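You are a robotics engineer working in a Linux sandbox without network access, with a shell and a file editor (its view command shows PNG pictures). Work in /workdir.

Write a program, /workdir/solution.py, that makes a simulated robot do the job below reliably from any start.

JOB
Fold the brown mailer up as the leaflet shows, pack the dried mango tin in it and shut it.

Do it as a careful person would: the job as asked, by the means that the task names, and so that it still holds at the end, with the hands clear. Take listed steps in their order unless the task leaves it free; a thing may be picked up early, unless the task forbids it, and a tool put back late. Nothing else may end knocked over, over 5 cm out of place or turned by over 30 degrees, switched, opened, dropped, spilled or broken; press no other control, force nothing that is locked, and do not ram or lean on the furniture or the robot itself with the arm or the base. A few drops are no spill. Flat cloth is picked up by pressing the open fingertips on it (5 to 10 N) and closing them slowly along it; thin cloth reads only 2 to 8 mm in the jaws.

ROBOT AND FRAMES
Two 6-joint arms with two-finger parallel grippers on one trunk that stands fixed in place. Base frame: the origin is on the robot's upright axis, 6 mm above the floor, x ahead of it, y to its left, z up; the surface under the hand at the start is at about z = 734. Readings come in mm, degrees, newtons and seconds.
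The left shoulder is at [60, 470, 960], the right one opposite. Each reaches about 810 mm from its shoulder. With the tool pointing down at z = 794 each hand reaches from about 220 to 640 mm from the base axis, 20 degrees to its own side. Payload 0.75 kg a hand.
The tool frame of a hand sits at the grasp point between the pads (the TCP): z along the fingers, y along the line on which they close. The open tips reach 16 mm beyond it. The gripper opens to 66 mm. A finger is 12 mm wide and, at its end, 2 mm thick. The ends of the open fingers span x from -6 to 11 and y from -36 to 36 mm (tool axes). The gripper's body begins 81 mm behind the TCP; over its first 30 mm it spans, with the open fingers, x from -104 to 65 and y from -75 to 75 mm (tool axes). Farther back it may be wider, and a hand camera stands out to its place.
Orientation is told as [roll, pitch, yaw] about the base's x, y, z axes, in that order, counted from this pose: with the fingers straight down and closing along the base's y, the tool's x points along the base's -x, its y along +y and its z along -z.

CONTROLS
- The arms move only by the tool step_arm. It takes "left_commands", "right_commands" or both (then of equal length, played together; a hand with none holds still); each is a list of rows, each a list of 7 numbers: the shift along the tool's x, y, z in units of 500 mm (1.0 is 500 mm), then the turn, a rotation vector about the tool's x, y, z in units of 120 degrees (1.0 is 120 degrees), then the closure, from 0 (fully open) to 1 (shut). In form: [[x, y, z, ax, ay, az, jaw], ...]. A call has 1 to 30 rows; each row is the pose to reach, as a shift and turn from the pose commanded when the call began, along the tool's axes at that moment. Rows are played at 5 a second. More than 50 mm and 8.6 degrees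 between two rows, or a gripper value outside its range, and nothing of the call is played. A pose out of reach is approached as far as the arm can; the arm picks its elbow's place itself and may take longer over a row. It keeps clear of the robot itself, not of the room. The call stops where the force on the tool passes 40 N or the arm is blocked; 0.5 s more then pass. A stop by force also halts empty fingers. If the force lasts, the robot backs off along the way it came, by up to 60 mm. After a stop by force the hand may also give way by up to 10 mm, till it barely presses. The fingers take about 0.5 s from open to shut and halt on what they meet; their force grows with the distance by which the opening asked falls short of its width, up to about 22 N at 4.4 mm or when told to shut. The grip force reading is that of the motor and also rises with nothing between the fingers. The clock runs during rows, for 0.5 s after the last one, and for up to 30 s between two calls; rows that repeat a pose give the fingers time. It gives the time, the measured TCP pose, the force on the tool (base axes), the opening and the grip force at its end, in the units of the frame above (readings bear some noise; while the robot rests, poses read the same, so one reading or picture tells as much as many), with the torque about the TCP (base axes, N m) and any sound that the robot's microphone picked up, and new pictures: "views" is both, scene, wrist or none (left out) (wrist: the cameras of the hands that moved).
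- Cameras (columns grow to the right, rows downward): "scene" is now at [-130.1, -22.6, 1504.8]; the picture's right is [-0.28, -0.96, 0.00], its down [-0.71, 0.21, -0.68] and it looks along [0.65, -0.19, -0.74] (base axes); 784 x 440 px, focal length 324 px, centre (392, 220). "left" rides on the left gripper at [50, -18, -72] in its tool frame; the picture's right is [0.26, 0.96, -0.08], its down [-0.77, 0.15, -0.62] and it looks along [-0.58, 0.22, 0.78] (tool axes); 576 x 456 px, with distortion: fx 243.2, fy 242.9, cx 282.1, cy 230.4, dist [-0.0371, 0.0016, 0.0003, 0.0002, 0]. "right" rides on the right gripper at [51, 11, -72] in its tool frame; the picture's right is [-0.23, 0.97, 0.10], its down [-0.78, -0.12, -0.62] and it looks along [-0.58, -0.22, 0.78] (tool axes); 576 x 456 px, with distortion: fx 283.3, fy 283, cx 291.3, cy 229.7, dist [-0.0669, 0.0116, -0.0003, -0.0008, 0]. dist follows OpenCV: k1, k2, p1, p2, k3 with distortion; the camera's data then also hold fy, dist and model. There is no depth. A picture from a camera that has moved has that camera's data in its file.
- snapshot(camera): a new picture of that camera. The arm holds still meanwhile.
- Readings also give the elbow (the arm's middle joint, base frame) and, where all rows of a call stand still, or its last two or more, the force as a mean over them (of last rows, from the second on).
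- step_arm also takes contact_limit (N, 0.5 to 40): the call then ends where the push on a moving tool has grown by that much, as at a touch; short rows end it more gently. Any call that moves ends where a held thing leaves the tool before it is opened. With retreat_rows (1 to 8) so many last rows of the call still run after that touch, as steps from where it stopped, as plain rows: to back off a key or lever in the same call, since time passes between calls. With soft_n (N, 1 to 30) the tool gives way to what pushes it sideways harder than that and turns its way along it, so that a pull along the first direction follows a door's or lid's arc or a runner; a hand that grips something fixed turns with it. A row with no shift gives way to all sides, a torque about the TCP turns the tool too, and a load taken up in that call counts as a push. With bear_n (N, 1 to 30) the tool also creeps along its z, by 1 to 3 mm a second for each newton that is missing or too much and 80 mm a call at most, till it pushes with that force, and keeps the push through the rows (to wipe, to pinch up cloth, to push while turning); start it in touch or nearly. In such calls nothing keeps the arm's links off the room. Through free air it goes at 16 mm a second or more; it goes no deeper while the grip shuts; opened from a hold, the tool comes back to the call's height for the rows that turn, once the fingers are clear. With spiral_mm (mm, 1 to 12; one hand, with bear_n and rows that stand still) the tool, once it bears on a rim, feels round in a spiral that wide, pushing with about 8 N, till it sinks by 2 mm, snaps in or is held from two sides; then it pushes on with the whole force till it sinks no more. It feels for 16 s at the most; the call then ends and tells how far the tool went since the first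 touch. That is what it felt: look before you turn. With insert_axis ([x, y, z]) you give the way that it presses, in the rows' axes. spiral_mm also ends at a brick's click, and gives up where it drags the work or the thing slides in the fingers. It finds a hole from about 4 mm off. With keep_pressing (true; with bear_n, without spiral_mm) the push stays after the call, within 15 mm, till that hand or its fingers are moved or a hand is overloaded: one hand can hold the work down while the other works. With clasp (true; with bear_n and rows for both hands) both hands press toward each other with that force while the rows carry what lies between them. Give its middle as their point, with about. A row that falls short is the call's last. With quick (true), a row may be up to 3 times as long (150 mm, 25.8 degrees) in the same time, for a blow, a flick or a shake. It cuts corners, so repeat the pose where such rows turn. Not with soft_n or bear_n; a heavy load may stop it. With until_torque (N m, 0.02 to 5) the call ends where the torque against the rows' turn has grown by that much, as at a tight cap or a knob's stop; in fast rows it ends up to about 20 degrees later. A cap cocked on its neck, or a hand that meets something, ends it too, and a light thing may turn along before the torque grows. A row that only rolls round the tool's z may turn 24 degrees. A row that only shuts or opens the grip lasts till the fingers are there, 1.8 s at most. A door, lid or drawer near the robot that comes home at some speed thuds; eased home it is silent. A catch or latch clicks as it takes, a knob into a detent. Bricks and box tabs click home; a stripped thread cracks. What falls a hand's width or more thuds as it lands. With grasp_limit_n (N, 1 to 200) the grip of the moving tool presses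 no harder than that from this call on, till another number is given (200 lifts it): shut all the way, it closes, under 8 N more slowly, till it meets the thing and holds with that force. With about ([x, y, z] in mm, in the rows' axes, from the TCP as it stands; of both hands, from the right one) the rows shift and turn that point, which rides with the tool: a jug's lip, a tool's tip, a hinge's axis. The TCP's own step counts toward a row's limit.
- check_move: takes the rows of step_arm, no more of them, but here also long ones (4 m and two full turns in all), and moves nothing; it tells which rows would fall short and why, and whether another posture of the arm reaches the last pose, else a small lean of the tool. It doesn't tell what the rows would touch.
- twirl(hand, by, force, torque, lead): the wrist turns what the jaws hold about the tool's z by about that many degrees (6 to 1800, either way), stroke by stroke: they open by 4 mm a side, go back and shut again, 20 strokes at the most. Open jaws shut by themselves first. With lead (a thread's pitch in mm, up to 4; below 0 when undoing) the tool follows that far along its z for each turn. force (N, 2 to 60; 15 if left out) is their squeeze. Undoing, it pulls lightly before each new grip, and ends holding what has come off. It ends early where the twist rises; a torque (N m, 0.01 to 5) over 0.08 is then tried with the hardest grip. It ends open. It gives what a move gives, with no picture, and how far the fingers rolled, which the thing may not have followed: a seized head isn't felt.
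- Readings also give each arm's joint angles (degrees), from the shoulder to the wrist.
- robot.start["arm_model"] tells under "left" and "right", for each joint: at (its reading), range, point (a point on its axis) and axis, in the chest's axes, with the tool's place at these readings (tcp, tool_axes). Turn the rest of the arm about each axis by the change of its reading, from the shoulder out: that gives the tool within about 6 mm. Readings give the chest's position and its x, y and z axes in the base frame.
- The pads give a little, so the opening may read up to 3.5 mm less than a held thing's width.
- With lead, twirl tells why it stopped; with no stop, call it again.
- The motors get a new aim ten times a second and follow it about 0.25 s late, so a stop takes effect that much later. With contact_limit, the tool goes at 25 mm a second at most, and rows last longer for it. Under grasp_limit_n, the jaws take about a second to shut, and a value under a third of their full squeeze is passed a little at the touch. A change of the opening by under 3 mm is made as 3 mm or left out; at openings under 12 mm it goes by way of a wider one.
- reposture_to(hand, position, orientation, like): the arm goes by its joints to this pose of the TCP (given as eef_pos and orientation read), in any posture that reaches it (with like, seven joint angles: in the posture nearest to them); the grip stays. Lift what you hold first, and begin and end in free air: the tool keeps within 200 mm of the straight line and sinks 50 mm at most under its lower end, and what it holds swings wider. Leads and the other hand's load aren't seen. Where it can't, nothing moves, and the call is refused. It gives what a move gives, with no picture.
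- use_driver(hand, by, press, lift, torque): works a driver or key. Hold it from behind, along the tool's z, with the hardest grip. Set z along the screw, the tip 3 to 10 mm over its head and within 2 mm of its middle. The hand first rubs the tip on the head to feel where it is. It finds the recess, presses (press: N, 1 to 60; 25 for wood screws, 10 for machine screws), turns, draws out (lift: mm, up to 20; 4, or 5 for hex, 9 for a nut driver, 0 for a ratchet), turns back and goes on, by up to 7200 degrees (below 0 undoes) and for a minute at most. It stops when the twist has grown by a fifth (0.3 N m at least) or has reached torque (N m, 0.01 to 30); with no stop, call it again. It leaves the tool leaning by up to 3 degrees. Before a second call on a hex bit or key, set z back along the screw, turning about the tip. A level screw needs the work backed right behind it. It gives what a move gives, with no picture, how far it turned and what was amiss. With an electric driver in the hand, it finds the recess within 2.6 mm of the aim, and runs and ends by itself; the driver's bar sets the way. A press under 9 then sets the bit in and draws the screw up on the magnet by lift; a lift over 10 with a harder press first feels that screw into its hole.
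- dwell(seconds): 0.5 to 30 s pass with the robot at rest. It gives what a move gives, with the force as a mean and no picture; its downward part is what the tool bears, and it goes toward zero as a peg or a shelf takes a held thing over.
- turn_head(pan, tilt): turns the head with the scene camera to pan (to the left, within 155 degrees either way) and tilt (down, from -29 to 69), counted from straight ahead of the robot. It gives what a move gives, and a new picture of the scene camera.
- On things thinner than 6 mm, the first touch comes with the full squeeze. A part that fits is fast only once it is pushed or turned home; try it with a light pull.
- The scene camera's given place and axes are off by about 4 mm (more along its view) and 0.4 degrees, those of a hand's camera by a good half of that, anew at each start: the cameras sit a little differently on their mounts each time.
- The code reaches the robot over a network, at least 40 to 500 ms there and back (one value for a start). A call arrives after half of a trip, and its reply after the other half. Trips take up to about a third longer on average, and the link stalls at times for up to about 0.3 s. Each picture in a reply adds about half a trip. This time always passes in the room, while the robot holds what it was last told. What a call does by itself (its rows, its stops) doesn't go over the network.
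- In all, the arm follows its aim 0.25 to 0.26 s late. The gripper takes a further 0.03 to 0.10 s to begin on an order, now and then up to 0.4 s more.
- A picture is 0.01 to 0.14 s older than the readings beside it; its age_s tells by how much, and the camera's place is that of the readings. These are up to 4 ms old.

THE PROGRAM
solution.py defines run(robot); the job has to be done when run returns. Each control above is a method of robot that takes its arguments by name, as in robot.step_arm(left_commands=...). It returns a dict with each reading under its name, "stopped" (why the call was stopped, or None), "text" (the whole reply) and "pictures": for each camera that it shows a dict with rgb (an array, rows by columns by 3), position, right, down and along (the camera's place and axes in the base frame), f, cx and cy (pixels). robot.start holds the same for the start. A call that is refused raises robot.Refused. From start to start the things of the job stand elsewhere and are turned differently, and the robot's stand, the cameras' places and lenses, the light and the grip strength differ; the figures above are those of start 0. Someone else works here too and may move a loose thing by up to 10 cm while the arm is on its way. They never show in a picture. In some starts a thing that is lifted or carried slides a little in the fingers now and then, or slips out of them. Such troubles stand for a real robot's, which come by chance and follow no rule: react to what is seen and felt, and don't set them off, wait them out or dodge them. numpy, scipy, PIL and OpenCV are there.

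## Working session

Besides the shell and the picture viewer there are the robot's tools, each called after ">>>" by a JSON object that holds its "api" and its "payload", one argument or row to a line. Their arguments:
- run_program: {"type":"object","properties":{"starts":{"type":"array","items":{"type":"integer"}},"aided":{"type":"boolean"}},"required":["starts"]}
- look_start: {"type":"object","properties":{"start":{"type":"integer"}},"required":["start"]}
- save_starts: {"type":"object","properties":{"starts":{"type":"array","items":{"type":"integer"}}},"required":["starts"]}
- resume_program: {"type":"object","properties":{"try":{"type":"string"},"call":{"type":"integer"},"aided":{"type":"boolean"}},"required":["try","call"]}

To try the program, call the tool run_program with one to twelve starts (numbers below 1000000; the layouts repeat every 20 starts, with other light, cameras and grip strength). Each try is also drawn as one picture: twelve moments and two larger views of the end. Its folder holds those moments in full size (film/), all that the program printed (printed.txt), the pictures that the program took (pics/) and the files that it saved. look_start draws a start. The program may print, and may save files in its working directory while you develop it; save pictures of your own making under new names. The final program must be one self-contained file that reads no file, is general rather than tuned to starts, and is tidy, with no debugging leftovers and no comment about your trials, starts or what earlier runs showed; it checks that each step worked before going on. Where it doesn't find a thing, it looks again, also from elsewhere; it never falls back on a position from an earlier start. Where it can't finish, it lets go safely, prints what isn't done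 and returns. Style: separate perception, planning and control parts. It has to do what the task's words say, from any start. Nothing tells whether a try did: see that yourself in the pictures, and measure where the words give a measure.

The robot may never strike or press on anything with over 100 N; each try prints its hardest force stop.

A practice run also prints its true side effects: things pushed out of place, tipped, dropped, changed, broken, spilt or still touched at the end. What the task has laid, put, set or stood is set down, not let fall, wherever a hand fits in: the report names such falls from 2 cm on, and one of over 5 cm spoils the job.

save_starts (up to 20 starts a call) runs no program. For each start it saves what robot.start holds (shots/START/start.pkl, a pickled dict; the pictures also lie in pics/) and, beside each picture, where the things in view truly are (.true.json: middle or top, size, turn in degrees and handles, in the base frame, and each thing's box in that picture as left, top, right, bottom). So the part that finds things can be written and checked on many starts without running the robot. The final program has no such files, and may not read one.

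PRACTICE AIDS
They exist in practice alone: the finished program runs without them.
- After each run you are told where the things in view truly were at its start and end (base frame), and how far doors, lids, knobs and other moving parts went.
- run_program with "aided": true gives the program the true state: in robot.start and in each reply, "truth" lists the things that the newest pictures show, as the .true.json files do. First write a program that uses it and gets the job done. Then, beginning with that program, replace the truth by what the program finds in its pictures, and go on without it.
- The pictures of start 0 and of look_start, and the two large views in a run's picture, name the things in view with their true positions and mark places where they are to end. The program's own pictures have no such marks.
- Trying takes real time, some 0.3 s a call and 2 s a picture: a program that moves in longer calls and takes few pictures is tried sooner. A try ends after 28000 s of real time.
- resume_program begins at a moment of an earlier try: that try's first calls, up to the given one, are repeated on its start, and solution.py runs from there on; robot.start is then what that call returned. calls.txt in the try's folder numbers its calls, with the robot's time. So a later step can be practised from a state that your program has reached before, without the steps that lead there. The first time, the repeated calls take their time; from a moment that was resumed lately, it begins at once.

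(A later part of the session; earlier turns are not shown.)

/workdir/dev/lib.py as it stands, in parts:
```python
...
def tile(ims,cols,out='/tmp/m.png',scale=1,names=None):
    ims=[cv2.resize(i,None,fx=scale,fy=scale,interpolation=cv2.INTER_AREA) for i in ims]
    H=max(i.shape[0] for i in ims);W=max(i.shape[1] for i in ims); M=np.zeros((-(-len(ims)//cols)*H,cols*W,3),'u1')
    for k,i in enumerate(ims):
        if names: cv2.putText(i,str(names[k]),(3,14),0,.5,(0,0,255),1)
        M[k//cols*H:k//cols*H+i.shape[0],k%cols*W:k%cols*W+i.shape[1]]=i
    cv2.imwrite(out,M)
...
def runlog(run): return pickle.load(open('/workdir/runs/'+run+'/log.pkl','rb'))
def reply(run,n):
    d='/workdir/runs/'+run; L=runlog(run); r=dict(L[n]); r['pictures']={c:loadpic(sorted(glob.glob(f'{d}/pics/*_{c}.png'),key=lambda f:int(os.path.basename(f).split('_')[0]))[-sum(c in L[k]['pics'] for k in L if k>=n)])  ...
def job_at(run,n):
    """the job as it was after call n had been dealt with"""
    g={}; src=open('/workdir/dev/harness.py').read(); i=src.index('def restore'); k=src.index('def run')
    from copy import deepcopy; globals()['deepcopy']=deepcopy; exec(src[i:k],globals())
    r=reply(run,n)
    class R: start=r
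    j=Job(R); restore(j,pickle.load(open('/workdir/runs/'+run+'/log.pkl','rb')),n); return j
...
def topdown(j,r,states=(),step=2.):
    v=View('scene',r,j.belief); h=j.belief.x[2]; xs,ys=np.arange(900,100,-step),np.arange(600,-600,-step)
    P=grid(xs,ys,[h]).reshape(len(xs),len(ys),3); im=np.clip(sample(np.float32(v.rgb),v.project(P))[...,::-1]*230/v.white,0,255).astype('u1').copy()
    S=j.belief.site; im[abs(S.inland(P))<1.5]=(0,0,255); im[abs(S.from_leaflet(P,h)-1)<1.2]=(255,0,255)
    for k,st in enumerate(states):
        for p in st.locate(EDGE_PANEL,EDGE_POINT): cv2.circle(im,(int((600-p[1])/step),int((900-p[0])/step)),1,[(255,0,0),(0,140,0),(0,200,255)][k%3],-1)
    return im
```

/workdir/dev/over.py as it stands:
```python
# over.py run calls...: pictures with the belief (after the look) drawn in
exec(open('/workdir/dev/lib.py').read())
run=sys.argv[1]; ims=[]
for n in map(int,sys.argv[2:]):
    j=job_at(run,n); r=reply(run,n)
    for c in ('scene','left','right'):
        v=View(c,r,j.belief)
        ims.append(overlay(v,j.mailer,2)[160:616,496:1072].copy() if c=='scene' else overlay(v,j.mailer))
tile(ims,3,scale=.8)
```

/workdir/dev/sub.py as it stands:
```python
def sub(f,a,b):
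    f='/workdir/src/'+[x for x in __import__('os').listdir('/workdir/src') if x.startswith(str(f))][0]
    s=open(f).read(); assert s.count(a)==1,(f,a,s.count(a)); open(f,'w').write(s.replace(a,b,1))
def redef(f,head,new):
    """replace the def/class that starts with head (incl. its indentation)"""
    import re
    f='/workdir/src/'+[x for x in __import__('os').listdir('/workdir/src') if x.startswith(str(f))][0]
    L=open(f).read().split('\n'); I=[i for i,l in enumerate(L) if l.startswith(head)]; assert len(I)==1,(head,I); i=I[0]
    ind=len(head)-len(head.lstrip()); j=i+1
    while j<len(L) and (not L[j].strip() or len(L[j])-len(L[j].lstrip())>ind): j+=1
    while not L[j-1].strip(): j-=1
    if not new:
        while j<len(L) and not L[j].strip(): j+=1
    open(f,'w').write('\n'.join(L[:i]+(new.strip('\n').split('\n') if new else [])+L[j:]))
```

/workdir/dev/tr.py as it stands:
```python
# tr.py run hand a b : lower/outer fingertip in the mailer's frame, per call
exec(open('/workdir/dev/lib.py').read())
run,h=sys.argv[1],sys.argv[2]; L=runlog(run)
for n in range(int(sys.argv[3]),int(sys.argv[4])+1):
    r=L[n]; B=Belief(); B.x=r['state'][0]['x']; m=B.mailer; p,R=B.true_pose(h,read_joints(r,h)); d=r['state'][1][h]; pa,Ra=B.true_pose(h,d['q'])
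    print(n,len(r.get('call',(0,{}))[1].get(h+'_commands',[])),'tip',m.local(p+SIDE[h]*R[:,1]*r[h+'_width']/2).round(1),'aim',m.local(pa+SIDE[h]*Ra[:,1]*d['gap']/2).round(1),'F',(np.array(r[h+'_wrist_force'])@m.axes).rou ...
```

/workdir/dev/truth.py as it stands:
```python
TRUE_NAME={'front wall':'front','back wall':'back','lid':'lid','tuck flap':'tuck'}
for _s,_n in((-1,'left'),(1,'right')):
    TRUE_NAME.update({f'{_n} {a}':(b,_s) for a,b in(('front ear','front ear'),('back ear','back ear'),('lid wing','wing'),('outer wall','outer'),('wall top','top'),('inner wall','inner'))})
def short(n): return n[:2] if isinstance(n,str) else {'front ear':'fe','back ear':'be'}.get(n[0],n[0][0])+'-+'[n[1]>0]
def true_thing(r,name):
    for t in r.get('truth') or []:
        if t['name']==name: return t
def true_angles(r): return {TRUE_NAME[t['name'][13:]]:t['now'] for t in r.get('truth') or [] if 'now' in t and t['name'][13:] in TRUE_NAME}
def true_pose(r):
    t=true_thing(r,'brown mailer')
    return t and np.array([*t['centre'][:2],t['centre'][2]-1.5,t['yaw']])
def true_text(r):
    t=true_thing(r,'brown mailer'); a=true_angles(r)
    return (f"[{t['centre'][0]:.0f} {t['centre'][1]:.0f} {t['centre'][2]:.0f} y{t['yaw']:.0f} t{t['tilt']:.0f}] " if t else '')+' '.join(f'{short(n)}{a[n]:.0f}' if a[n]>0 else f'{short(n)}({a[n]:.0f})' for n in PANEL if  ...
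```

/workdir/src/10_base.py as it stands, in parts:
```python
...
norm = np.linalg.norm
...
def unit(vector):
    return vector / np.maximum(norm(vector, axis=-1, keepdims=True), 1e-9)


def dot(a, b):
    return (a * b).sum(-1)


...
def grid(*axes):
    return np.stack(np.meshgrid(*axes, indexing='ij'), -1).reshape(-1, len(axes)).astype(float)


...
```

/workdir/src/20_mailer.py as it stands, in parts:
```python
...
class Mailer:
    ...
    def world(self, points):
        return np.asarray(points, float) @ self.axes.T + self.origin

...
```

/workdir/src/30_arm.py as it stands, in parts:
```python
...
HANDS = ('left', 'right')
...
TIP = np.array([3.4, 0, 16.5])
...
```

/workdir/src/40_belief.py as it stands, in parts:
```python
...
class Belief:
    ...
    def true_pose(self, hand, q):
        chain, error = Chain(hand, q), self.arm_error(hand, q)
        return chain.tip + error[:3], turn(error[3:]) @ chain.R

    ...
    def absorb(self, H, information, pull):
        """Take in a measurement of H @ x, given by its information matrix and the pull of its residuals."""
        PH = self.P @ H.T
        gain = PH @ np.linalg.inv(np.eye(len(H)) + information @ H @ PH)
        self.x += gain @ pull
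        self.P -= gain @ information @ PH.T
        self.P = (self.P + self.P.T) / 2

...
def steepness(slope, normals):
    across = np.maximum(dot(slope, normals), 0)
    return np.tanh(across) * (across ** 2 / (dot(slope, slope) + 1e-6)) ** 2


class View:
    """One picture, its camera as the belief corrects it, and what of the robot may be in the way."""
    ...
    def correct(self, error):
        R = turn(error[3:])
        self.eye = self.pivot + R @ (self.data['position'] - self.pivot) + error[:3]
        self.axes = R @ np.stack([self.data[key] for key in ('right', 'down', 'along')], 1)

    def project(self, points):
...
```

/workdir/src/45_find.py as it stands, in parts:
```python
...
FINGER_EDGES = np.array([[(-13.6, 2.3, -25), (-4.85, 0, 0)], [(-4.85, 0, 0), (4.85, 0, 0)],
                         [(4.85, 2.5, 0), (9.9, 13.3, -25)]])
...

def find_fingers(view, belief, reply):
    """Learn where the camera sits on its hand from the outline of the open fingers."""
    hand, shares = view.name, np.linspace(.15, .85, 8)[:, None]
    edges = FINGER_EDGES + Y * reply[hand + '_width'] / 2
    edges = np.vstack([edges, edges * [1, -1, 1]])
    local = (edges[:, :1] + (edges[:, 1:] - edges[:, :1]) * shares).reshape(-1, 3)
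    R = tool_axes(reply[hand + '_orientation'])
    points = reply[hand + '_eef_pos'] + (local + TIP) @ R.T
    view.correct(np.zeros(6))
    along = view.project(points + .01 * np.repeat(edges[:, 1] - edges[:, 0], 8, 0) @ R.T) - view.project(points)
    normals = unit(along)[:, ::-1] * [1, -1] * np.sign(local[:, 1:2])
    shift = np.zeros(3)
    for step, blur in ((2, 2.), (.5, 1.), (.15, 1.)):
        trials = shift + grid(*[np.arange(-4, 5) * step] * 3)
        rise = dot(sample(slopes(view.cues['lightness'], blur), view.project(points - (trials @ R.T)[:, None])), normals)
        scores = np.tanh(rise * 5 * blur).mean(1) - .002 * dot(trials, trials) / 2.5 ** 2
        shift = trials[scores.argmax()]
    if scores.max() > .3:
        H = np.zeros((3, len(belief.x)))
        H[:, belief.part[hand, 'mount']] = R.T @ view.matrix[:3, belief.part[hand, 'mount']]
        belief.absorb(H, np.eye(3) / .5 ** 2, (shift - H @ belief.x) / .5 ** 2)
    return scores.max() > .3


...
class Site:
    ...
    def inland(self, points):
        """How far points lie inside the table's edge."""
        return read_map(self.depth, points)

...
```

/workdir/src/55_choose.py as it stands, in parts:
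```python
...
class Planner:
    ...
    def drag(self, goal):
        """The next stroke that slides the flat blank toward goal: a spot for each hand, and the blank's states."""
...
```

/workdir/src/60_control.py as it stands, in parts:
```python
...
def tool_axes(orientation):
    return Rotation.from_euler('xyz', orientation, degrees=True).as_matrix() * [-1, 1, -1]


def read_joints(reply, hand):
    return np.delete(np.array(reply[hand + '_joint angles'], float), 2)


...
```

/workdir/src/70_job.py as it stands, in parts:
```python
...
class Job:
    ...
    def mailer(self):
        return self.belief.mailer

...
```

View /tmp/m.png

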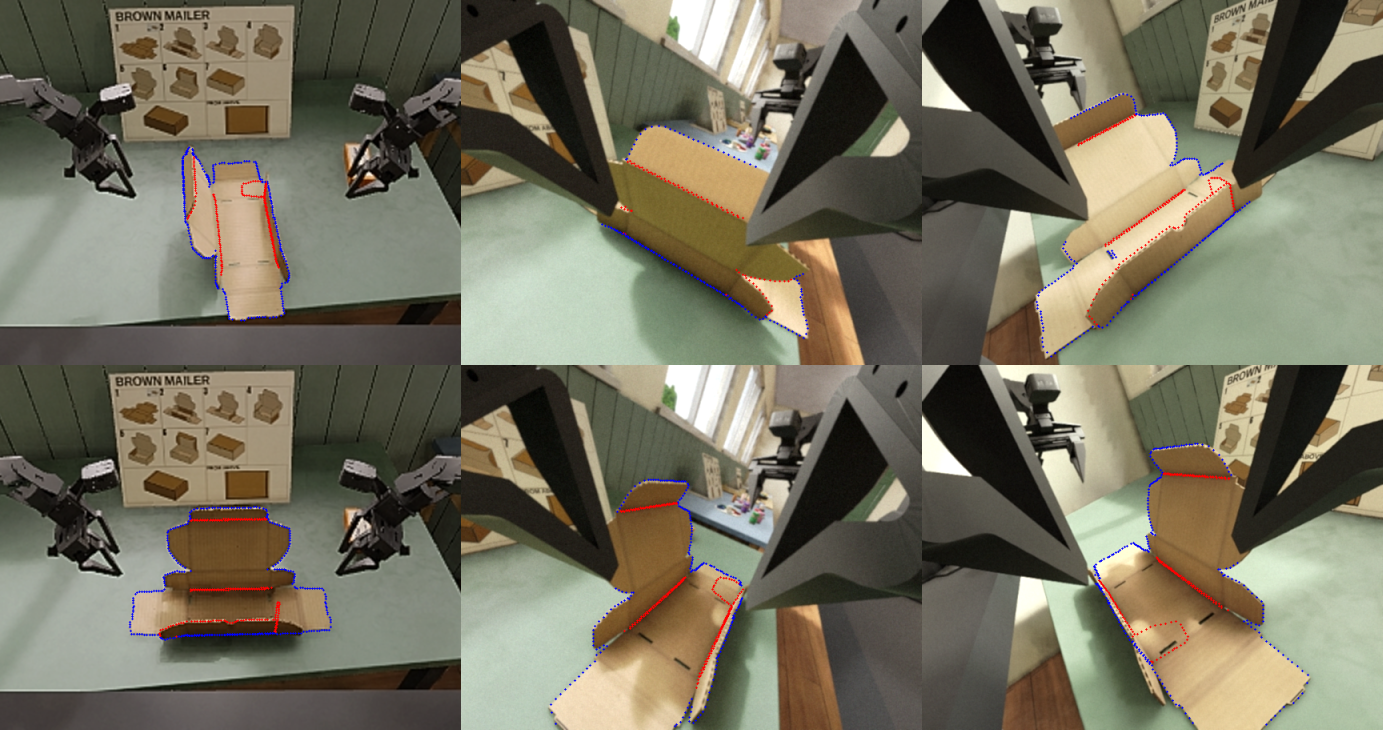

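```bash
cd /workdir && grep -A3 "STEP #85" runs/117_start148/printed.txt | cut -c1-160; python3 dev/over.py 117_start148 95; python3 dev/tr.py 117_start137 left 22 28;python3 dev/tr.py 117_start137 right 22 28; python3 - <<'E'
exec(open('/workdir/dev/lib.py').read())
run='117_start137'
j=job_at(run,19); print(j.crosswise.place)
for n in (19,29,40,51,62,74,86,99):
    j=job_at(run,n); sp,st=j.plan.drag(j.crosswise); print(n,j.mailer.place.round(),{h:(s[:2],j.mailer.world(s)[:2].round(),j.belief.site.inland(j.mailer.world(s)).round()) for h,s in sp.items()},st[-1].place.round())
j=job_at(run,3); cv2.imwrite('/tmp/t.png',topdown(j,reply(run,3),[job_at(run,n).mailer for n in (19,29,40)]))
E
```

```text
STEP #85 263s raise the front and back walls
#88 275s look q0.82 [416 76 746 y163] ba5 li6 tu66 | [418 78 748 y163 t0] ba4 li7 tu65
#95 296s LOOK FAILED the mailer is not where it should be | [417 75 748 y163 t0] fr141 ba4 li7 fe-(-14) fe+(-14)
Trying to raise the front and back walls: the mailer is not where it should be.
22 1 tip [-112.    79.8   26.7] aim [-111.4   80.3   29.8] F [ 2. -3.  2.] q5 49 [270 326 747 y-120 t0] 
23 4 tip [-111.    79.4    3. ] aim [-112.   81.   -0.] F [  4. -11.  20.] q5 47 [270 326 747 y-120 t0] 
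24 1 tip [-111.    79.2    3.5] aim [-112.1   80.8    0.5] F [  3. -11.  21.] q5 47 [270 326 747 y-120 t0] 
25 4 tip [-111.7   79.5    3.6] aim [-112.   81.    4.] F [ 1. -2. 21.] q5 47 [270 326 747 y-120 t0] 
26 24 tip [-113.6   74.6    4.4] aim [-112.   81.    4.] F [0. 2. 2.] q5 31 [228 133 747 y-82 t0] 
27 5 tip [-111.    82.5   30.7] aim [-112.   81.   29.] F [ 3.  1. -4.] q5 31 [228 133 747 y-82 t0] 
28 14 tip [-131.6  153.5  174.6] aim [-130.6  152.7  172.3] F [ 0. -0. -3.] q5 58 [228 133 747 y-82 t0] 
22 1 tip [118.8  82.2  23.1] aim [118.9  82.   24. ] F [ 0.  0. -5.] q5 40 [270 326 747 y-120 t0] 
23 4 tip [110.2  79.5   1.9] aim [112.  81.  -0.] F [12.  2.  3.] q5 40 [270 326 747 y-120 t0] 
24 1 tip [111.   79.5   2.8] aim [112.4  81.    0.1] F [9. 1. 3.] q5 40 [270 326 747 y-120 t0] 
25 4 tip [114.3  81.   -5.2] aim [112.  81.   4.] F [-11.  -2.   9.] q5 39 [270 326 747 y-120 t0] 
26 24 tip [126.5  79.2  -7.5] aim [112.  81.   4.] F [-3.  6. -2.] q5 36 [228 133 747 y-82 t0] 
27 5 tip [111.8  84.   31.3] aim [112.  81.  29.] F [-3.  9. -4.] q5 38 [228 133 747 y-82 t0] 
28 14 tip [195.5 -71.7 179.9] aim [195.7 -73.2 172.3] F [-2.  7. -2.] q5 46 [228 133 747 y-82 t0] 
[375. -65.   0.]
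19 [ 270.  324. -120.] {'left': (array([-112.,   81.]), array([397., 380.]), np.float32(262.0)), 'right': (array([112.,  81.]), array([284., 186.]), np.float32(139.0))} [276.  87. -55.]
29 [228. 131. -82.] {'left': (array([-98., 165.]), array([377., 252.]), np.float32(237.0)), 'right': (array([112.,  81.]), array([324.,  32.]), np.float32(174.0))} [ 309. -113.  -17.]
40 [191.  40. -83.] {'left': (array([-98., 165.]), array([343., 157.]), np.float32(198.0)), 'right': (array([112.,  81.]), array([285., -62.]), np.float32(130.0))} [ 308. -137.  -18.]
51 [194.  26. -89.] {'left': (array([-98., 165.]), array([357., 128.]), np.float32(212.0)), 'right': (array([112.,  81.]), array([277., -84.]), np.float32(119.0))} [ 328. -160.  -24.]
62 [197.   9. -96.] {'left': (array([-112.,   81.]), array([289., 112.]), np.float32(142.0)), 'right': (array([112.,  81.]), array([ 266., -111.]), np.float32(106.0))} [ 322. -157.  -31.]
74 [ 173.  -93. -111.] {'left': (array([-112.,   81.]), array([288., -17.]), np.float32(133.0)), 'right': (array([ 98., 165.]), array([ 292., -243.]), np.float32(108.0))} [ 286. -123.  -46.]
86 [ 175.  -95. -111.] {'left': (array([-112.,   81.]), array([291., -20.]), np.float32(135.0)), 'right': (array([ 98., 165.]), array([ 294., -246.]), np.float32(105.0))} [ 285. -123.  -46.]
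99 [ 236. -126.  -66.] {'left': (array([-98., 165.]), array([347.,  30.]), np.float32(197.0)), 'right': (array([112.,  81.]), array([ 355., -196.]), np.float32(154.0))} [ 305. -111.  -21.]
```

View /tmp/m.png

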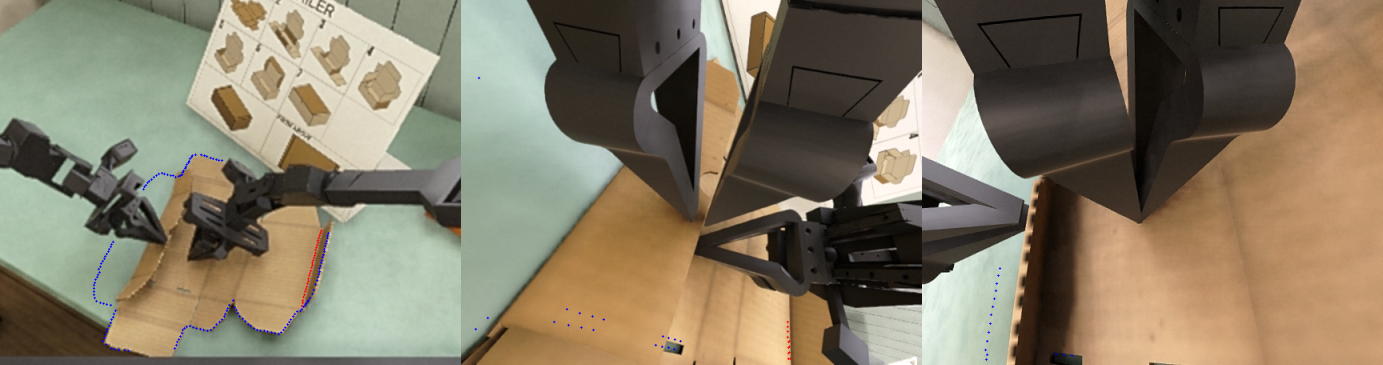

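View /tmp/t.png

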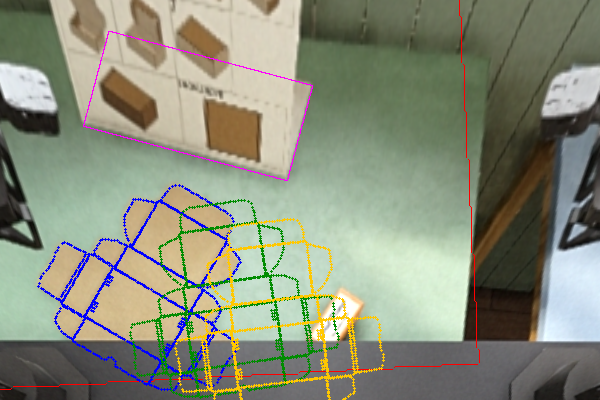

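```bash
cd /workdir && python3 - <<'E'
exec(open('/workdir/dev/lib.py').read())
ims=[]
for run in sorted(os.listdir('runs')):
    if not run.startswith(('116','117')): continue
    r=reply(run,0); B=Belief(); out=[]
    for h in HANDS:
        ok=find_fingers(View(h,r,B),B,r); out.append((ok,(B.x[B.part[h,'mount']][:3]*2.6).round(1)))
    L=runlog(run); B2=Belief(); B2.x=L[max(L)]['state'][0]['x']
    print(run,*out,'end',*[(B2.x[B.part[h,'mount']][:3]*2.6).round(1) for h in HANDS])
    if run=='117_start137':
        for h in HANDS:
            v=View(h,r,B); im=np.clip(v.rgb[...,::-1]*400/v.white,0,255).astype('u1').copy()
            edges = FINGER_EDGES + Y * r[h + '_width'] / 2; edges = np.vstack([edges, edges * [1, -1, 1]])
            p,R=B.true_pose(h,read_joints(r,h))
            for e in edges:
                for t in np.linspace(0,1,6): cv2.circle(im,tuple(v.project(p+R@(e[0]+(e[1]-e[0])*t)).round().astype(int)),1,(0,0,255),-1)
            ims.append(im)
tile(ims,2)
E
python3 dev/tr.py 116_start137 right 21 30
```

```text
116_start130 (np.True_, array([-2.1, -1.1,  2.7])) (np.True_, array([0.8, 1.3, 1.2])) end [-2.3 -1.2  2.7] [0.8 1.5 1.3]
116_start131 (np.True_, array([0.7, 2.5, 1.8])) (np.True_, array([-2.9, -1.1,  2.5])) end [0.8 2.9 1.8] [-3.1 -1.   2.5]
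116_start132 (np.True_, array([-0.8,  0.9,  0. ])) (np.True_, array([-0. , -0. ,  2.5])) end [-1.   0.6 -0.2] [0.4 0.3 2.5]
116_start133 (np.True_, array([ 2.9,  0.5, -2.6])) (np.True_, array([ 1.9,  0.6, -2.9])) end [ 2.7  0.2 -2.7] [ 2.1  0.9 -3.3]
116_start134 (np.True_, array([-1.9,  1.7,  2.6])) (np.True_, array([-0.2, -2. ,  2.1])) end [-1.7  1.4  2.6] [-0.1 -2.1  1.8]
116_start135 (np.True_, array([-1.6,  1.9,  2. ])) (np.True_, array([-1.3, -0.6,  0.5])) end [-1.5  1.6  2.4] [-1.4 -0.5  0.5]
116_start136 (np.True_, array([ 1.1,  1.5, -0.6])) (np.True_, array([-3.7, -2.2,  6. ])) end [ 1.5  1.5 -0.5] [-3.2 -2.4  6.1]
116_start137 (np.True_, array([ 0.8,  1.4, -1.6])) (np.True_, array([  2.3,   6.3, -10.1])) end [ 0.8  1.5 -1.3] [ 2.3  5.2 -7.3]
116_start138 (np.True_, array([ 1.1,  0.9, -2.1])) (np.True_, array([-4.9,  0.6,  6.4])) end [ 1.4  0.6 -1.9] [-5.1  0.2  6.4]
116_start139 (np.True_, array([-3.6,  3.3,  1.2])) (np.True_, array([ 1.3, -3.6,  0.5])) end [-3.7  3.3  1.1] [ 1.5 -3.9  0.3]
117_start137 (np.True_, array([ 0.8,  1.4, -1.6])) (np.True_, array([  2.3,   6.3, -10.1])) end [ 0.5  1.5 -1.4] [ 1.6  5.4 -8.7]
117_start140 (np.True_, array([ 1.8, -1.6, -3.9])) (np.True_, array([ 1. ,  0.3, -1.4])) end [ 1.9 -1.7 -3.8] [ 0.8  0.  -1.9]
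117_start141 (np.True_, array([ 2.1,  1.5, -1.7])) (np.True_, array([-0.2,  1.5,  2.1])) end [ 2.1  1.4 -1.7] [-0.3  1.4  2.2]
117_start142 (np.True_, array([-0.2,  2.2,  1.6])) (np.True_, array([-3.2, -1.6,  2. ])) end [-0.2  1.7  1.3] [-3.1 -1.6  2.2]
117_start143 (np.True_, array([-0.5,  0.8,  0.2])) (np.True_, array([-1. , -1.9,  1.9])) end [-0.4  0.5  0.2] [-0.6 -1.3  1.8]
117_start144 (np.True_, array([-2.1, -0.6,  3. ])) (np.True_, array([-1.8, -1. ,  5.5])) end [-1.9 -0.5  3.3] [-1.8 -1.3  5.4]
117_start145 (np.True_, array([-2.7,  0.5, -1.5])) (np.True_, array([-0.1, -0.9,  0. ])) end [-2.1  0.5 -1.4] [ 0.5 -0.8  0. ]
117_start146 (np.True_, array([ 2.1,  0.5, -2.4])) (np.True_, array([ 0.3, -2.5,  1.3])) end [ 2.3  0.3 -2.5] [ 0.2 -2.4  1.2]
117_start147 (np.True_, array([0.4, 1.1, 5.1])) (np.True_, array([-1.4, -1.6, -0.3])) end [0.5 0.8 4.7] [-1.5 -1.8 -0.7]
117_start148 (np.True_, array([-0.5, -0.7, -1.1])) (np.True_, array([-2.1, -3.6, -0.1])) end [-0.4 -0.8 -1.1] [-2.1 -3.6  0.3]
117_start149 (np.True_, array([ 2.4, -2.2, -0.8])) (np.True_, array([-3.5, -0.9,  0.2])) end [ 2.8 -2.2 -0.8] [-3.  -1.3  0.7]
117_start157 (np.True_, array([ 2.1, -0. , -2.8])) (np.True_, array([-2.9, -0.5,  3.9])) end [ 2.1  0.3 -2.6] [-3.  -0.2  4.3]
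21 1 tip [122.   80.7  15.6] aim [118.7  82.   23.6] F [9. 2. 2.] q5 39 [270 326 747 y-120 t0] 
22 4 tip [116.4  78.2  -7.5] aim [112.  81.  -0.] F [11.  1.  3.] q5 39 [270 326 747 y-120 t0] 
23 1 tip [113.7  77.8  -7.9] aim [112.  81.  -3.] F [11.  1.  3.] q5 39 [270 326 747 y-120 t0] 
24 1 tip [113.3  77.5  -7.5] aim [112.  81.  -6.] F [10.  1.  6.] q5 39 [270 326 747 y-120 t0] 
25 1 tip [113.1  77.4  -8.3] aim [112.  81.  -9.] F [12.  1.  8.] q5 39 [270 326 747 y-120 t0] 
26 1 tip [113.4  77.2   0.6] aim [113.9  81.2  -2.7] F [14.  3.  9.] q5 39 [270 326 747 y-120 t0] 
27 4 tip [112.6  77.9   0.7] aim [112.  81.   4.] F [-8. -2. 13.] q5 38 [270 326 747 y-120 t0] 
28 24 tip [124.1  81.5   0.6] aim [112.  81.   4.] F [-4.  3.  7.] q5 35 [266 117 747 y-64 t0] 
29 5 tip [113.7  77.8  20. ] aim [112.  81.  29.] F [-1.  4. -4.] q5 37 [267 115 747 y-64 t0] 
30 14 tip [197.3 -73.7 174.7] aim [195.7 -73.2 172.3] F [-2.  7. -1.] q5 45 [267 115 747 y-64 t0] 
```

View /tmp/m.png

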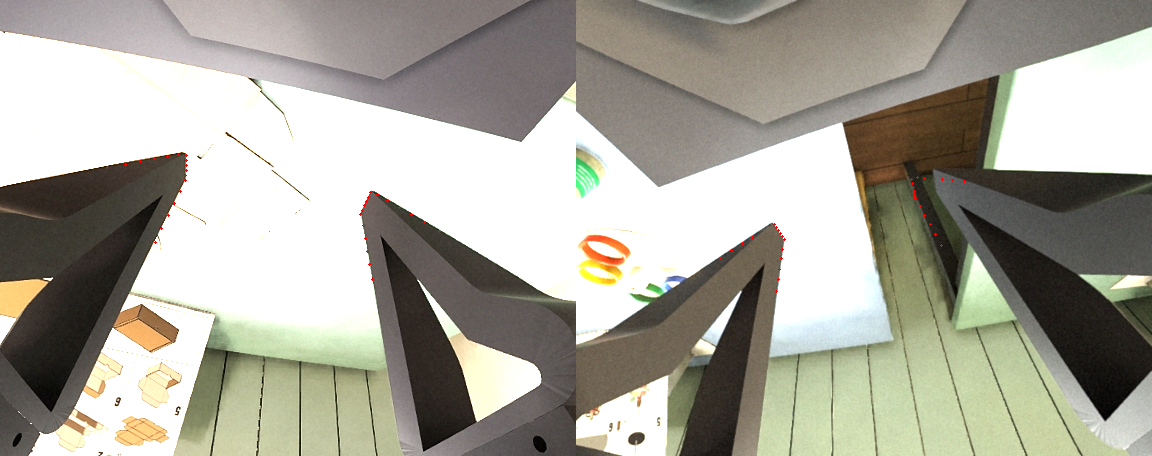

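```bash
cd /workdir && python3 - <<'E'
exec(open('/workdir/dev/sub.py').read())
redef('45','def find_fingers','''
def finger_scores(view, reply, shifts, blur):
    """0 to 1 for each shift of a hand's camera and each finger: how much lighter the picture is outside its outline."""
    hand, shares = view.name, np.linspace(.15, .85, 8)[:, None]
    edges = FINGER_EDGES + Y * reply[hand + '_width'] / 2
    edges = np.vstack([edges, edges * [1, -1, 1]])
    local = (edges[:, :1] + (edges[:, 1:] - edges[:, :1]) * shares).reshape(-1, 3)
    R = tool_axes(reply[hand + '_orientation'])
    points = reply[hand + '_eef_pos'] + (local + TIP) @ R.T
    view.correct(np.zeros(6))
    along = view.project(points + .01 * np.repeat(edges[:, 1] - edges[:, 0], 8, 0) @ R.T) - view.project(points)
    normals = unit(along)[:, ::-1] * [1, -1] * np.sign(local[:, 1:2])
    slope = view.slope('lightness', view.project(points - (shifts @ R.T)[:, None]), blur)
    return steepness(2 * slope, normals).reshape(len(shifts), 2, -1).mean(2)


def find_fingers(hand, belief, replies):
    """Learn where the camera sits on its hand from the outline of the open fingers against several backgrounds."""
    views, shift = [View(hand, reply, belief) for reply in replies], np.zeros(3)
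    for step, count, blur in ((1.2, 8, 2.), (.5, 4, 1.), (.15, 4, 1.)):
        trials = shift + grid(*[np.arange(-count, count + 1) * step] * 3)
        scores = np.mean([finger_scores(view, reply, trials, blur) for view, reply in zip(views, replies)], 0)
        scores = np.sqrt(scores.prod(1)) - dot(trials, trials) / 3000
        shift = trials[scores.argmax()]
    if scores.max() > .3:
        H, mount = np.zeros((3, len(belief.x))), belief.part[hand, 'mount']
        H[:, mount] = tool_axes(replies[0][hand + '_orientation']).T @ views[0].matrix[:3, mount]
        belief.absorb(H, np.eye(3) / .5 ** 2, (shift - H @ belief.x) / .5 ** 2)
    return scores.max(), shift
''')
E
python3 - <<'E'
exec(open('/workdir/dev/lib.py').read())
for run in sorted(os.listdir('runs')):
    if not run.startswith(('116','117')): continue
    L=runlog(run); ns=[n for n in L if len(L[n]['pics'])==3 and min(L[n]['left_width'],L[n]['right_width'])>65]
    rs=[reply(run,n) for n in ns[:9]]; out=[]
    for h in HANDS:
        a=find_fingers(h,Belief(),rs[:3]); b=find_fingers(h,Belief(),rs[3:]); c=find_fingers(h,Belief(),rs[:2]); B2=Belief(); B2.x=L[3]['state'][0]['x']
        out.append(f'{a[0]:.2f} {a[1].round(1)} d{norm(a[1]-b[1]):.1f} two{norm(c[1]-b[1]):.1f} old{norm(B2.x[B2.part[h,"mount"]][:3]*2.6*1.04-b[1]):.1f}')
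    print(run[4:],*out)
E
```

```text
start130 0.82 [-2.  -1.   2.7] d0.2 two0.2 old0.3 0.87 [0.8 1.2 1.2] d0.2 two0.1 old0.3
start131 0.57 [0.8 2.9 2.1] d0.4 two0.6 old0.3 0.70 [-3.2 -1.2  3.2] d0.6 two0.6 old0.4
start132 0.92 [-0.8  1.  -0.2] d0.3 two0.3 old0.3 0.92 [-0.2  0.2  2.7] d0.5 two0.4 old0.5
start133 0.87 [ 2.9  0.4 -2.6] d0.2 two0.3 old0.4 0.76 [ 2.2  0.7 -3. ] d0.2 two0.2 old0.2
start134 0.77 [-1.7  1.7  2.7] d0.2 two0.2 old0.6 0.72 [-0.2 -2.2  2. ] d0.0 two0.3 old0.3
start135 0.80 [-1.7  1.9  1.6] d0.6 two0.2 old0.6 0.89 [-1.4 -0.8  0.4] d0.0 two0.3 old0.4
start136 0.94 [ 1.3  1.7 -0.8] d0.4 two0.2 old0.3 0.83 [-3.6 -2.4  6.2] d0.2 two0.2 old0.1
start137 0.77 [ 0.7  1.7 -1.8] d0.5 two0.7 old0.7 0.70 [-4.  -0.4  1.9] d0.4 two0.3 old15.6
start138 0.82 [ 1.2  1.  -2. ] d0.5 two0.4 old0.3 0.74 [-5.1  0.8  6.5] d0.2 two0.2 old0.3
start139 0.61 [-3.7  3.6  1.6] d0.7 two0.6 old0.4 0.87 [ 1.3 -4.   0.5] d0.2 two0.2 old0.3
start137 0.77 [ 0.7  1.7 -1.8] d0.3 two0.4 old0.5 0.70 [-4.  -0.4  1.9] d0.4 two0.3 old15.7
start140 0.90 [ 1.7 -1.7 -4. ] d0.2 two0.3 old0.5 0.92 [ 1.   0.5 -1.6] d0.3 two0.3 old0.3
start141 0.79 [ 1.9  1.9 -1.3] d0.4 two0.5 old0.4 0.78 [-0.4  1.7  2.2] d0.1 two0.1 old0.1
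start142 0.92 [-0.3  1.9  1.5] d0.2 two0.0 old0.4 0.87 [-3.2 -1.7  2.2] d0.1 two0.4 old0.4
start143 0.91 [-0.6  0.8  0.4] d0.1 two0.1 old0.4 0.87 [-0.6 -1.8  2. ] d0.5 two0.6 old0.6
start144 0.64 [-2.2 -0.5  3.6] d0.7 two0.6 old0.4 0.74 [-1.6 -1.   6. ] d0.3 two0.5 old0.7
start145 0.80 [-2.7  0.4 -1.4] d0.3 two0.3 old0.4 0.75 [ 0.  -1.   0.2] d0.2 two0.1 old0.2
start146 0.89 [ 2.1  0.5 -2.2] d0.0 two0.0 old0.3 0.83 [ 0.4 -2.6  1. ] d0.1 two0.5 old0.3
start147 0.37 [1.2 1.7 3.9] d0.5 two0.3 old1.9 0.80 [-1.6 -1.7 -0.5] d0.3 two0.3 old0.4
start148 0.68 [-0.7 -0.7 -0.8] d0.5 two0.3 old0.5 0.91 [-2.4 -3.7 -0.2] d0.5 two0.4 old0.6
start149 0.67 [ 2.2 -2.  -0.5] d0.3 two0.3 old0.4 0.90 [-3.7 -1.   0.3] d0.3 two0.3 old0.4
start157 0.90 [ 1.9  0.2 -3.1] d0.4 two0.5 old0.6 0.58 [-3.1 -0.5  4.4] d0.4 two0.2 old0.8
```

```bash
cd /workdir && python3 - <<'E'
exec(open('/workdir/dev/lib.py').read())
run='117_start147';h='left'
L=runlog(run); ns=[n for n in L if len(L[n]['pics'])==3 and min(L[n]['left_width'],L[n]['right_width'])>65]
rs=[reply(run,n) for n in ns[:3]]; B=Belief(); print(find_fingers(h,B,rs)); ims=[]
for r in rs:
    v=View(h,r,B); im=np.clip(v.rgb[...,::-1]*250/v.white,0,255).astype('u1').copy()
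    edges = FINGER_EDGES + Y * r[h + '_width'] / 2; edges = np.vstack([edges, edges * [1, -1, 1]])
    p,R=B.true_pose(h,read_joints(r,h))
    for e in edges:
        for t in np.linspace(0,1,4): cv2.circle(im,tuple(v.project(p+R@(e[0]+(e[1]-e[0])*t)).round().astype(int)),1,(0,0,255),-1)
    ims.append(im)
tile(ims,3,scale=.7)
E
grep -A60 "STEP #16. .*roll the left" runs/117_start142/printed.txt | cut -c1-260 | head -24
```

```text
(np.float64(0.36906592380463266), array([1.2, 1.7, 3.9]))
STEP #164 594s roll the left side over
#166 604s look q0.88 [405 12 736 y-92] fr83 ba65 li(-9) tu70 fe-91 be-86 o-19 fe+87 be+91 | [405 13 737 y-93 t0] fr83 ba64 li(-8) tu68 o-20 fe+87 be+89
#168 611s look q0.81 [405 11 736 y-94] fr83 ba82 li(-9) tu70 fe-91 be-86 o-19 fe+87 be+91 | [405 12 737 y-94 t0] fr83 ba82 li(-8) fe-90 o-20 fe+87 be+92
#172 626s look q0.66 [394 3 736 y-87] fr83 ba82 li(-9) tu70 fe-89 be-89 o-89 t-74 i-8 fe+87 be+91 | [392 5 739 y-87 t2] fr83 ba82 fe-90 o-90 t-67 i-13 fe+87 be+97
#179 649s look q0.87 [392 -11 736 y-87] fr83 ba74 li(-11) tu70 fe-89 be-89 o-50 t-51 i-53 fe+87 be+90 | [392 -11 737 y-87 t0] tu69 fe-89 be-86 o-51 t-41 i-64 fe+86 be+89
  => [392 -11 737 y-87 t0] tu69 fe-89 be-86 o-51 t-41 i-64 fe+86 be+89 WRONG t-51 i-53
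STEP #179 649s roll the left side over
#181 669s look q0.84 [392 -11 736 y-87] fr83 ba74 li(-11) tu70 fe-89 be-89 o-50 t-50 i-54 fe+87 be+91 | [392 -11 737 y-87 t0] ba72 li(-9) tu69 fe-89 o-51 t-41 i-64 fe+86 be+89
#183 676s look q0.81 [393 -12 736 y-88] fr83 ba83 li(-11) tu70 fe-89 be-89 o-50 t-50 i-55 fe+87 be+91 | [393 -11 737 y-88 t0] fr83 ba83 li(-10) fe-89 o-51 t-41 i-64 fe+86 be+91
#187 689s look q0.68 [387 -18 736 y-84] fr83 ba83 li(-11) tu70 fe-89 be-89 o-77 t-74 i-63 fe+87 be+91 | [387 -17 737 y-84 t0] fr83 ba80 fe-90 o-78 t-41 i-64 fe+86 be+95
#194 712s look q0.85 [387 -31 736 y-82] fr83 ba73 li(-12) tu70 fe-89 be-90 o-50 t-53 i-55 fe+86 be+90 | [386 -30 737 y-82 t0] tu69 fe-89 be-86 o-51 t-41 i-69 fe+86 be+89
  => [386 -30 737 y-82 t0] tu69 fe-89 be-86 o-51 t-41 i-69 fe+86 be+89 WRONG t-53 i-55
STEP #194 712s roll the left side over
#196 728s look q0.84 [387 -31 736 y-82] fr83 ba73 li(-11) tu70 fe-89 be-90 o-50 t-53 i-55 fe+86 be+90 | [386 -30 737 y-82 t0] ba71 li(-9) tu69 fe-89 o-51 t-41 i-69 fe+86 be+89
#198 735s look q0.84 [388 -32 736 y-83] fr83 ba84 li(-11) tu70 fe-89 be-90 o-50 t-53 i-55 fe+86 be+91 | [387 -31 737 y-83 t0] fr83 ba83 li(-10) fe-89 o-51 t-41 i-69 fe+86 be+91
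#202 747s look q0.67 [384 -37 736 y-80] fr83 ba84 li(-11) tu70 fe-89 be-89 o-74 t-72 i-62 fe+86 be+91 | [384 -36 737 y-80 t1] fr83 ba81 fe-90 o-74 t-41 i-69 fe+86 be+94
#209 770s look q0.86 [385 -51 736 y-79] fr84 ba73 li(-11) tu70 fe-89 be-89 o-50 t-54 i-55 fe+86 be+90 | [384 -50 737 y-79 t0] tu69 fe-89 be-86 o-51 t-41 i-69 fe+86 be+89
  => [384 -50 737 y-79 t0] tu69 fe-89 be-86 o-51 t-41 i-69 fe+86 be+89 WRONG t-54 i-55
STEP #209 770s roll the left side over
STEP #209 770s make room to roll the left side over
#211 791s look q0.83 [385 -52 736 y-79] fr84 ba72 li(-11) tu71 fe-89 be-90 o-50 t-54 i-55 fe+86 be+90 | [384 -50 737 y-79 t0] fr83 ba71 li(-9) tu69 fe-89 be-86 o-51 t-41 i-69 fe+86 be+89
#216 804s look q0.87 [384 -5 736 y-91] fr83 ba71 li(-10) tu70 fe-89 be-90 o-49 t-52 i-57 fe+87 be+91 | [383 -5 737 y-91 t0] tu68 fe-89 be-85 o-51 t-41 i-69 fe+86 be+89
  => [383 -5 737 y-91 t0] tu68 fe-89 be-85 o-51 t-41 i-69 fe+86 be+89 WRONG t-52 i-57
#218 810s look q0.81 [384 -5 736 y-91] fr83 ba71 li(-10) tu70 fe-89 be-90 o-49 t-51 i-58 fe+87 be+91 | [383 -5 737 y-91 t0] ba69 li(-8) tu68 fe-89 o-51 t-41 i-69 fe+86 be+89
```

View /tmp/m.png

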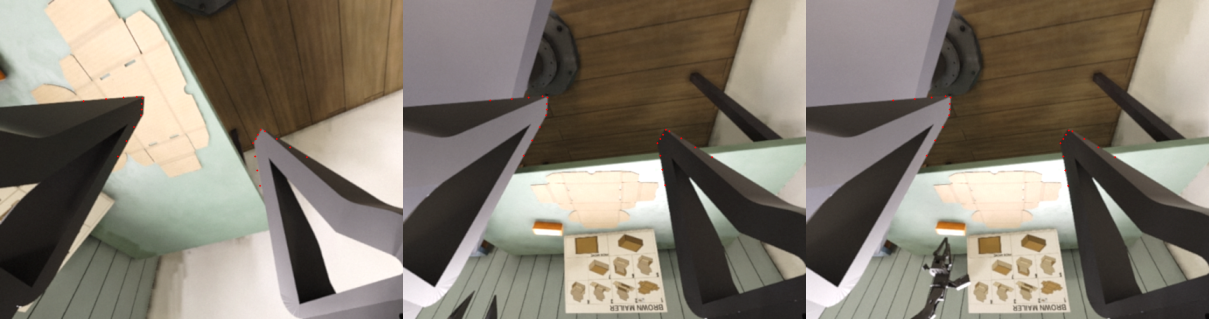

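```bash
cd /workdir && python3 - <<'E'
exec(open('/workdir/dev/sub.py').read())
sub('45',"""    return steepness(2 * slope, normals).reshape(len(shifts), 2, -1).mean(2)""","""    return np.maximum(steepness(3 * slope, normals), .7 * steepness(-3 * slope, normals)).reshape(len(shifts), 2, -1).mean(2)""")
sub('45',"how much lighter the picture is outside its outline.","how clearly the picture shows its outline.")
E
python3 - <<'E'
exec(open('/workdir/dev/lib.py').read())
res=[]
for run in sorted(os.listdir('runs')):
    if not run.startswith(('116','117')): continue
    L=runlog(run); ns=[n for n in L if len(L[n]['pics'])==3 and min(L[n]['left_width'],L[n]['right_width'])>65]
    rs=[reply(run,n) for n in ns[:9]]; out=[]
    for h in HANDS:
        a=find_fingers(h,Belief(),rs[:2]+rs[5:6]); b=find_fingers(h,Belief(),rs[3:]); c=find_fingers(h,Belief(),rs[:1])
        res.append((a[0],norm(a[1]-b[1]),c[0],norm(c[1]-b[1])))
res=np.array(res); print(res.min(0),res.mean(0),res.max(0))
E
python3 dev/tr.py 117_start142 left 168 178;python3 dev/tr.py 117_start142 right 168 176 | cut -c1-90; python3 dev/over.py 117_start142 172 179
```

```text
[0.71 0.   0.65 0.15] [0.9  0.25 0.92 0.42] [0.98 0.53 0.99 1.  ]
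168 1 tip [-224.6  -22.4   21. ] aim [-226.4  -24.5   17.1] F [ 0. -3.  2.] q5 54 [405 12 737 y-94 t0] fr83 ba82 li(-8) fe-90 o-20 fe+87 be+92
169 30 tip [-102.4  -18.6   51. ] aim [-107.  -20.   44.] F [-3. -2.  4.] q5 46 [399 8 737 y-91 t0] ba83 fe-90 be-90 o-90 t-11 i-9 fe+87 be+94
170 14 tip [-86.7 -19.8  38.4] aim [-92. -20.  30.] F [3. 3. 1.] q5 26 [393 3 737 y-87 t0] ba83 fe-91 be-91 o-90 t-64 i-12 fe+87 be+98
171 0 tip [-87.7 -18.5  38.5] aim [-92. -20.  30.] F [3. 4. 2.] q5 26 [392 5 738 y-87 t2] ba82 fe-90 be-90 o-90 t-67 i-13 fe+87 be+97
172 1 tip [-97.3   3.9  38.5] aim [-101.2    2.3   30. ] F [3. 3. 1.] q5 26 [392 5 739 y-87 t2] fr83 ba82 fe-90 o-90 t-67 i-13 fe+87 be+97
173 19 tip [-90.   -9.4  18.9] aim [-88. -14.  12.] F [-4. -2.  5.] q5 41 [392 3 739 y-85 t2] fr83 ba82 fe-90 o-90 t-70 i-110 fe+86 be+99
174 7 tip [-90.3 -10.8   8.2] aim [-88. -12.   6.] F [ 0.  1. 15.] q5 40 [392 3 738 y-86 t1] fr83 ba82 li(-14) fe-90 o-90 t-71 i-109 fe+86 be+99
175 4 tip [-91.2 -11.8   5.3] aim [-88. -12.   6.] F [ 4.  2. 11.] q5 40 [391 4 738 y-86 t1] fr83 ba82 li(-14) fe-90 o-90 t-71 i-109 fe+86 be+98
176 0 tip [-91.5 -12.1   4.4] aim [-88. -12.   6.] F [ 3.  1. 11.] q5 40 [391 4 737 y-86 t0] fr83 ba82 fe-90 o-90 t-72 i-108 fe+86 be+89
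177 17 tip [-109.5  -20.   100.5] aim [-112.  -20.   95.] F [ 6.  3. -3.] q5 48 [392 -11 737 y-87 t0] ba72 li(-9) fe-89 o-51 t-41 i-64 fe+86 be+89
178 19 tip [-194.6   15.9  180.6] aim [-197.1   15.9  172.3] F [ 3.  4. -2.] q5 52 [392 -11 737 y-87 t0] li(-9) tu69 fe-89 o-51 t-41 i-64 fe+86 be+89
168 1 tip [86.5 27.6 18.8] aim [84.2 26.5 22.6] F [-1.  1. 16.] q5 45 [405 12 737 y-94 t0]
169 30 tip [87.5 26.5 18. ] aim [84.9 26.6 23. ] F [2. 1. 6.] q5 44 [399 8 737 y-91 t0] ba
170 14 tip [87.9 26.3 17.9] aim [84.9 26.6 23. ] F [-3.  2.  6.] q5 45 [393 3 737 y-87 t0]
171 4 tip [86.9 25.5 19.4] aim [84.8 27.8 21.7] F [ 2. -1. -4.] q5 46 [392 5 738 y-87 t2] 
172 1 tip [81.8 26.3 19.2] aim [80.1 29.  21.6] F [ 1. -2. -2.] q5 46 [392 5 739 y-87 t2] 
173 19 tip [82.1 28.9 21.1] aim [80.1 29.  21.7] F [-2.  1. -2.] q5 46 [392 3 739 y-85 t2]
174 0 tip [81.4 28.  21. ] aim [80.1 29.  21.7] F [-1. -1. -4.] q5 46 [392 3 738 y-86 t1] 
175 0 tip [80.7 27.3 21. ] aim [80.1 29.  21.7] F [-2. -1. -3.] q5 46 [391 4 738 y-86 t1] 
176 11 tip [136.6  24.7  77.8] aim [137.9  24.9  79.7] F [-7.  6. -2.] q5 46 [391 4 737 y-
```

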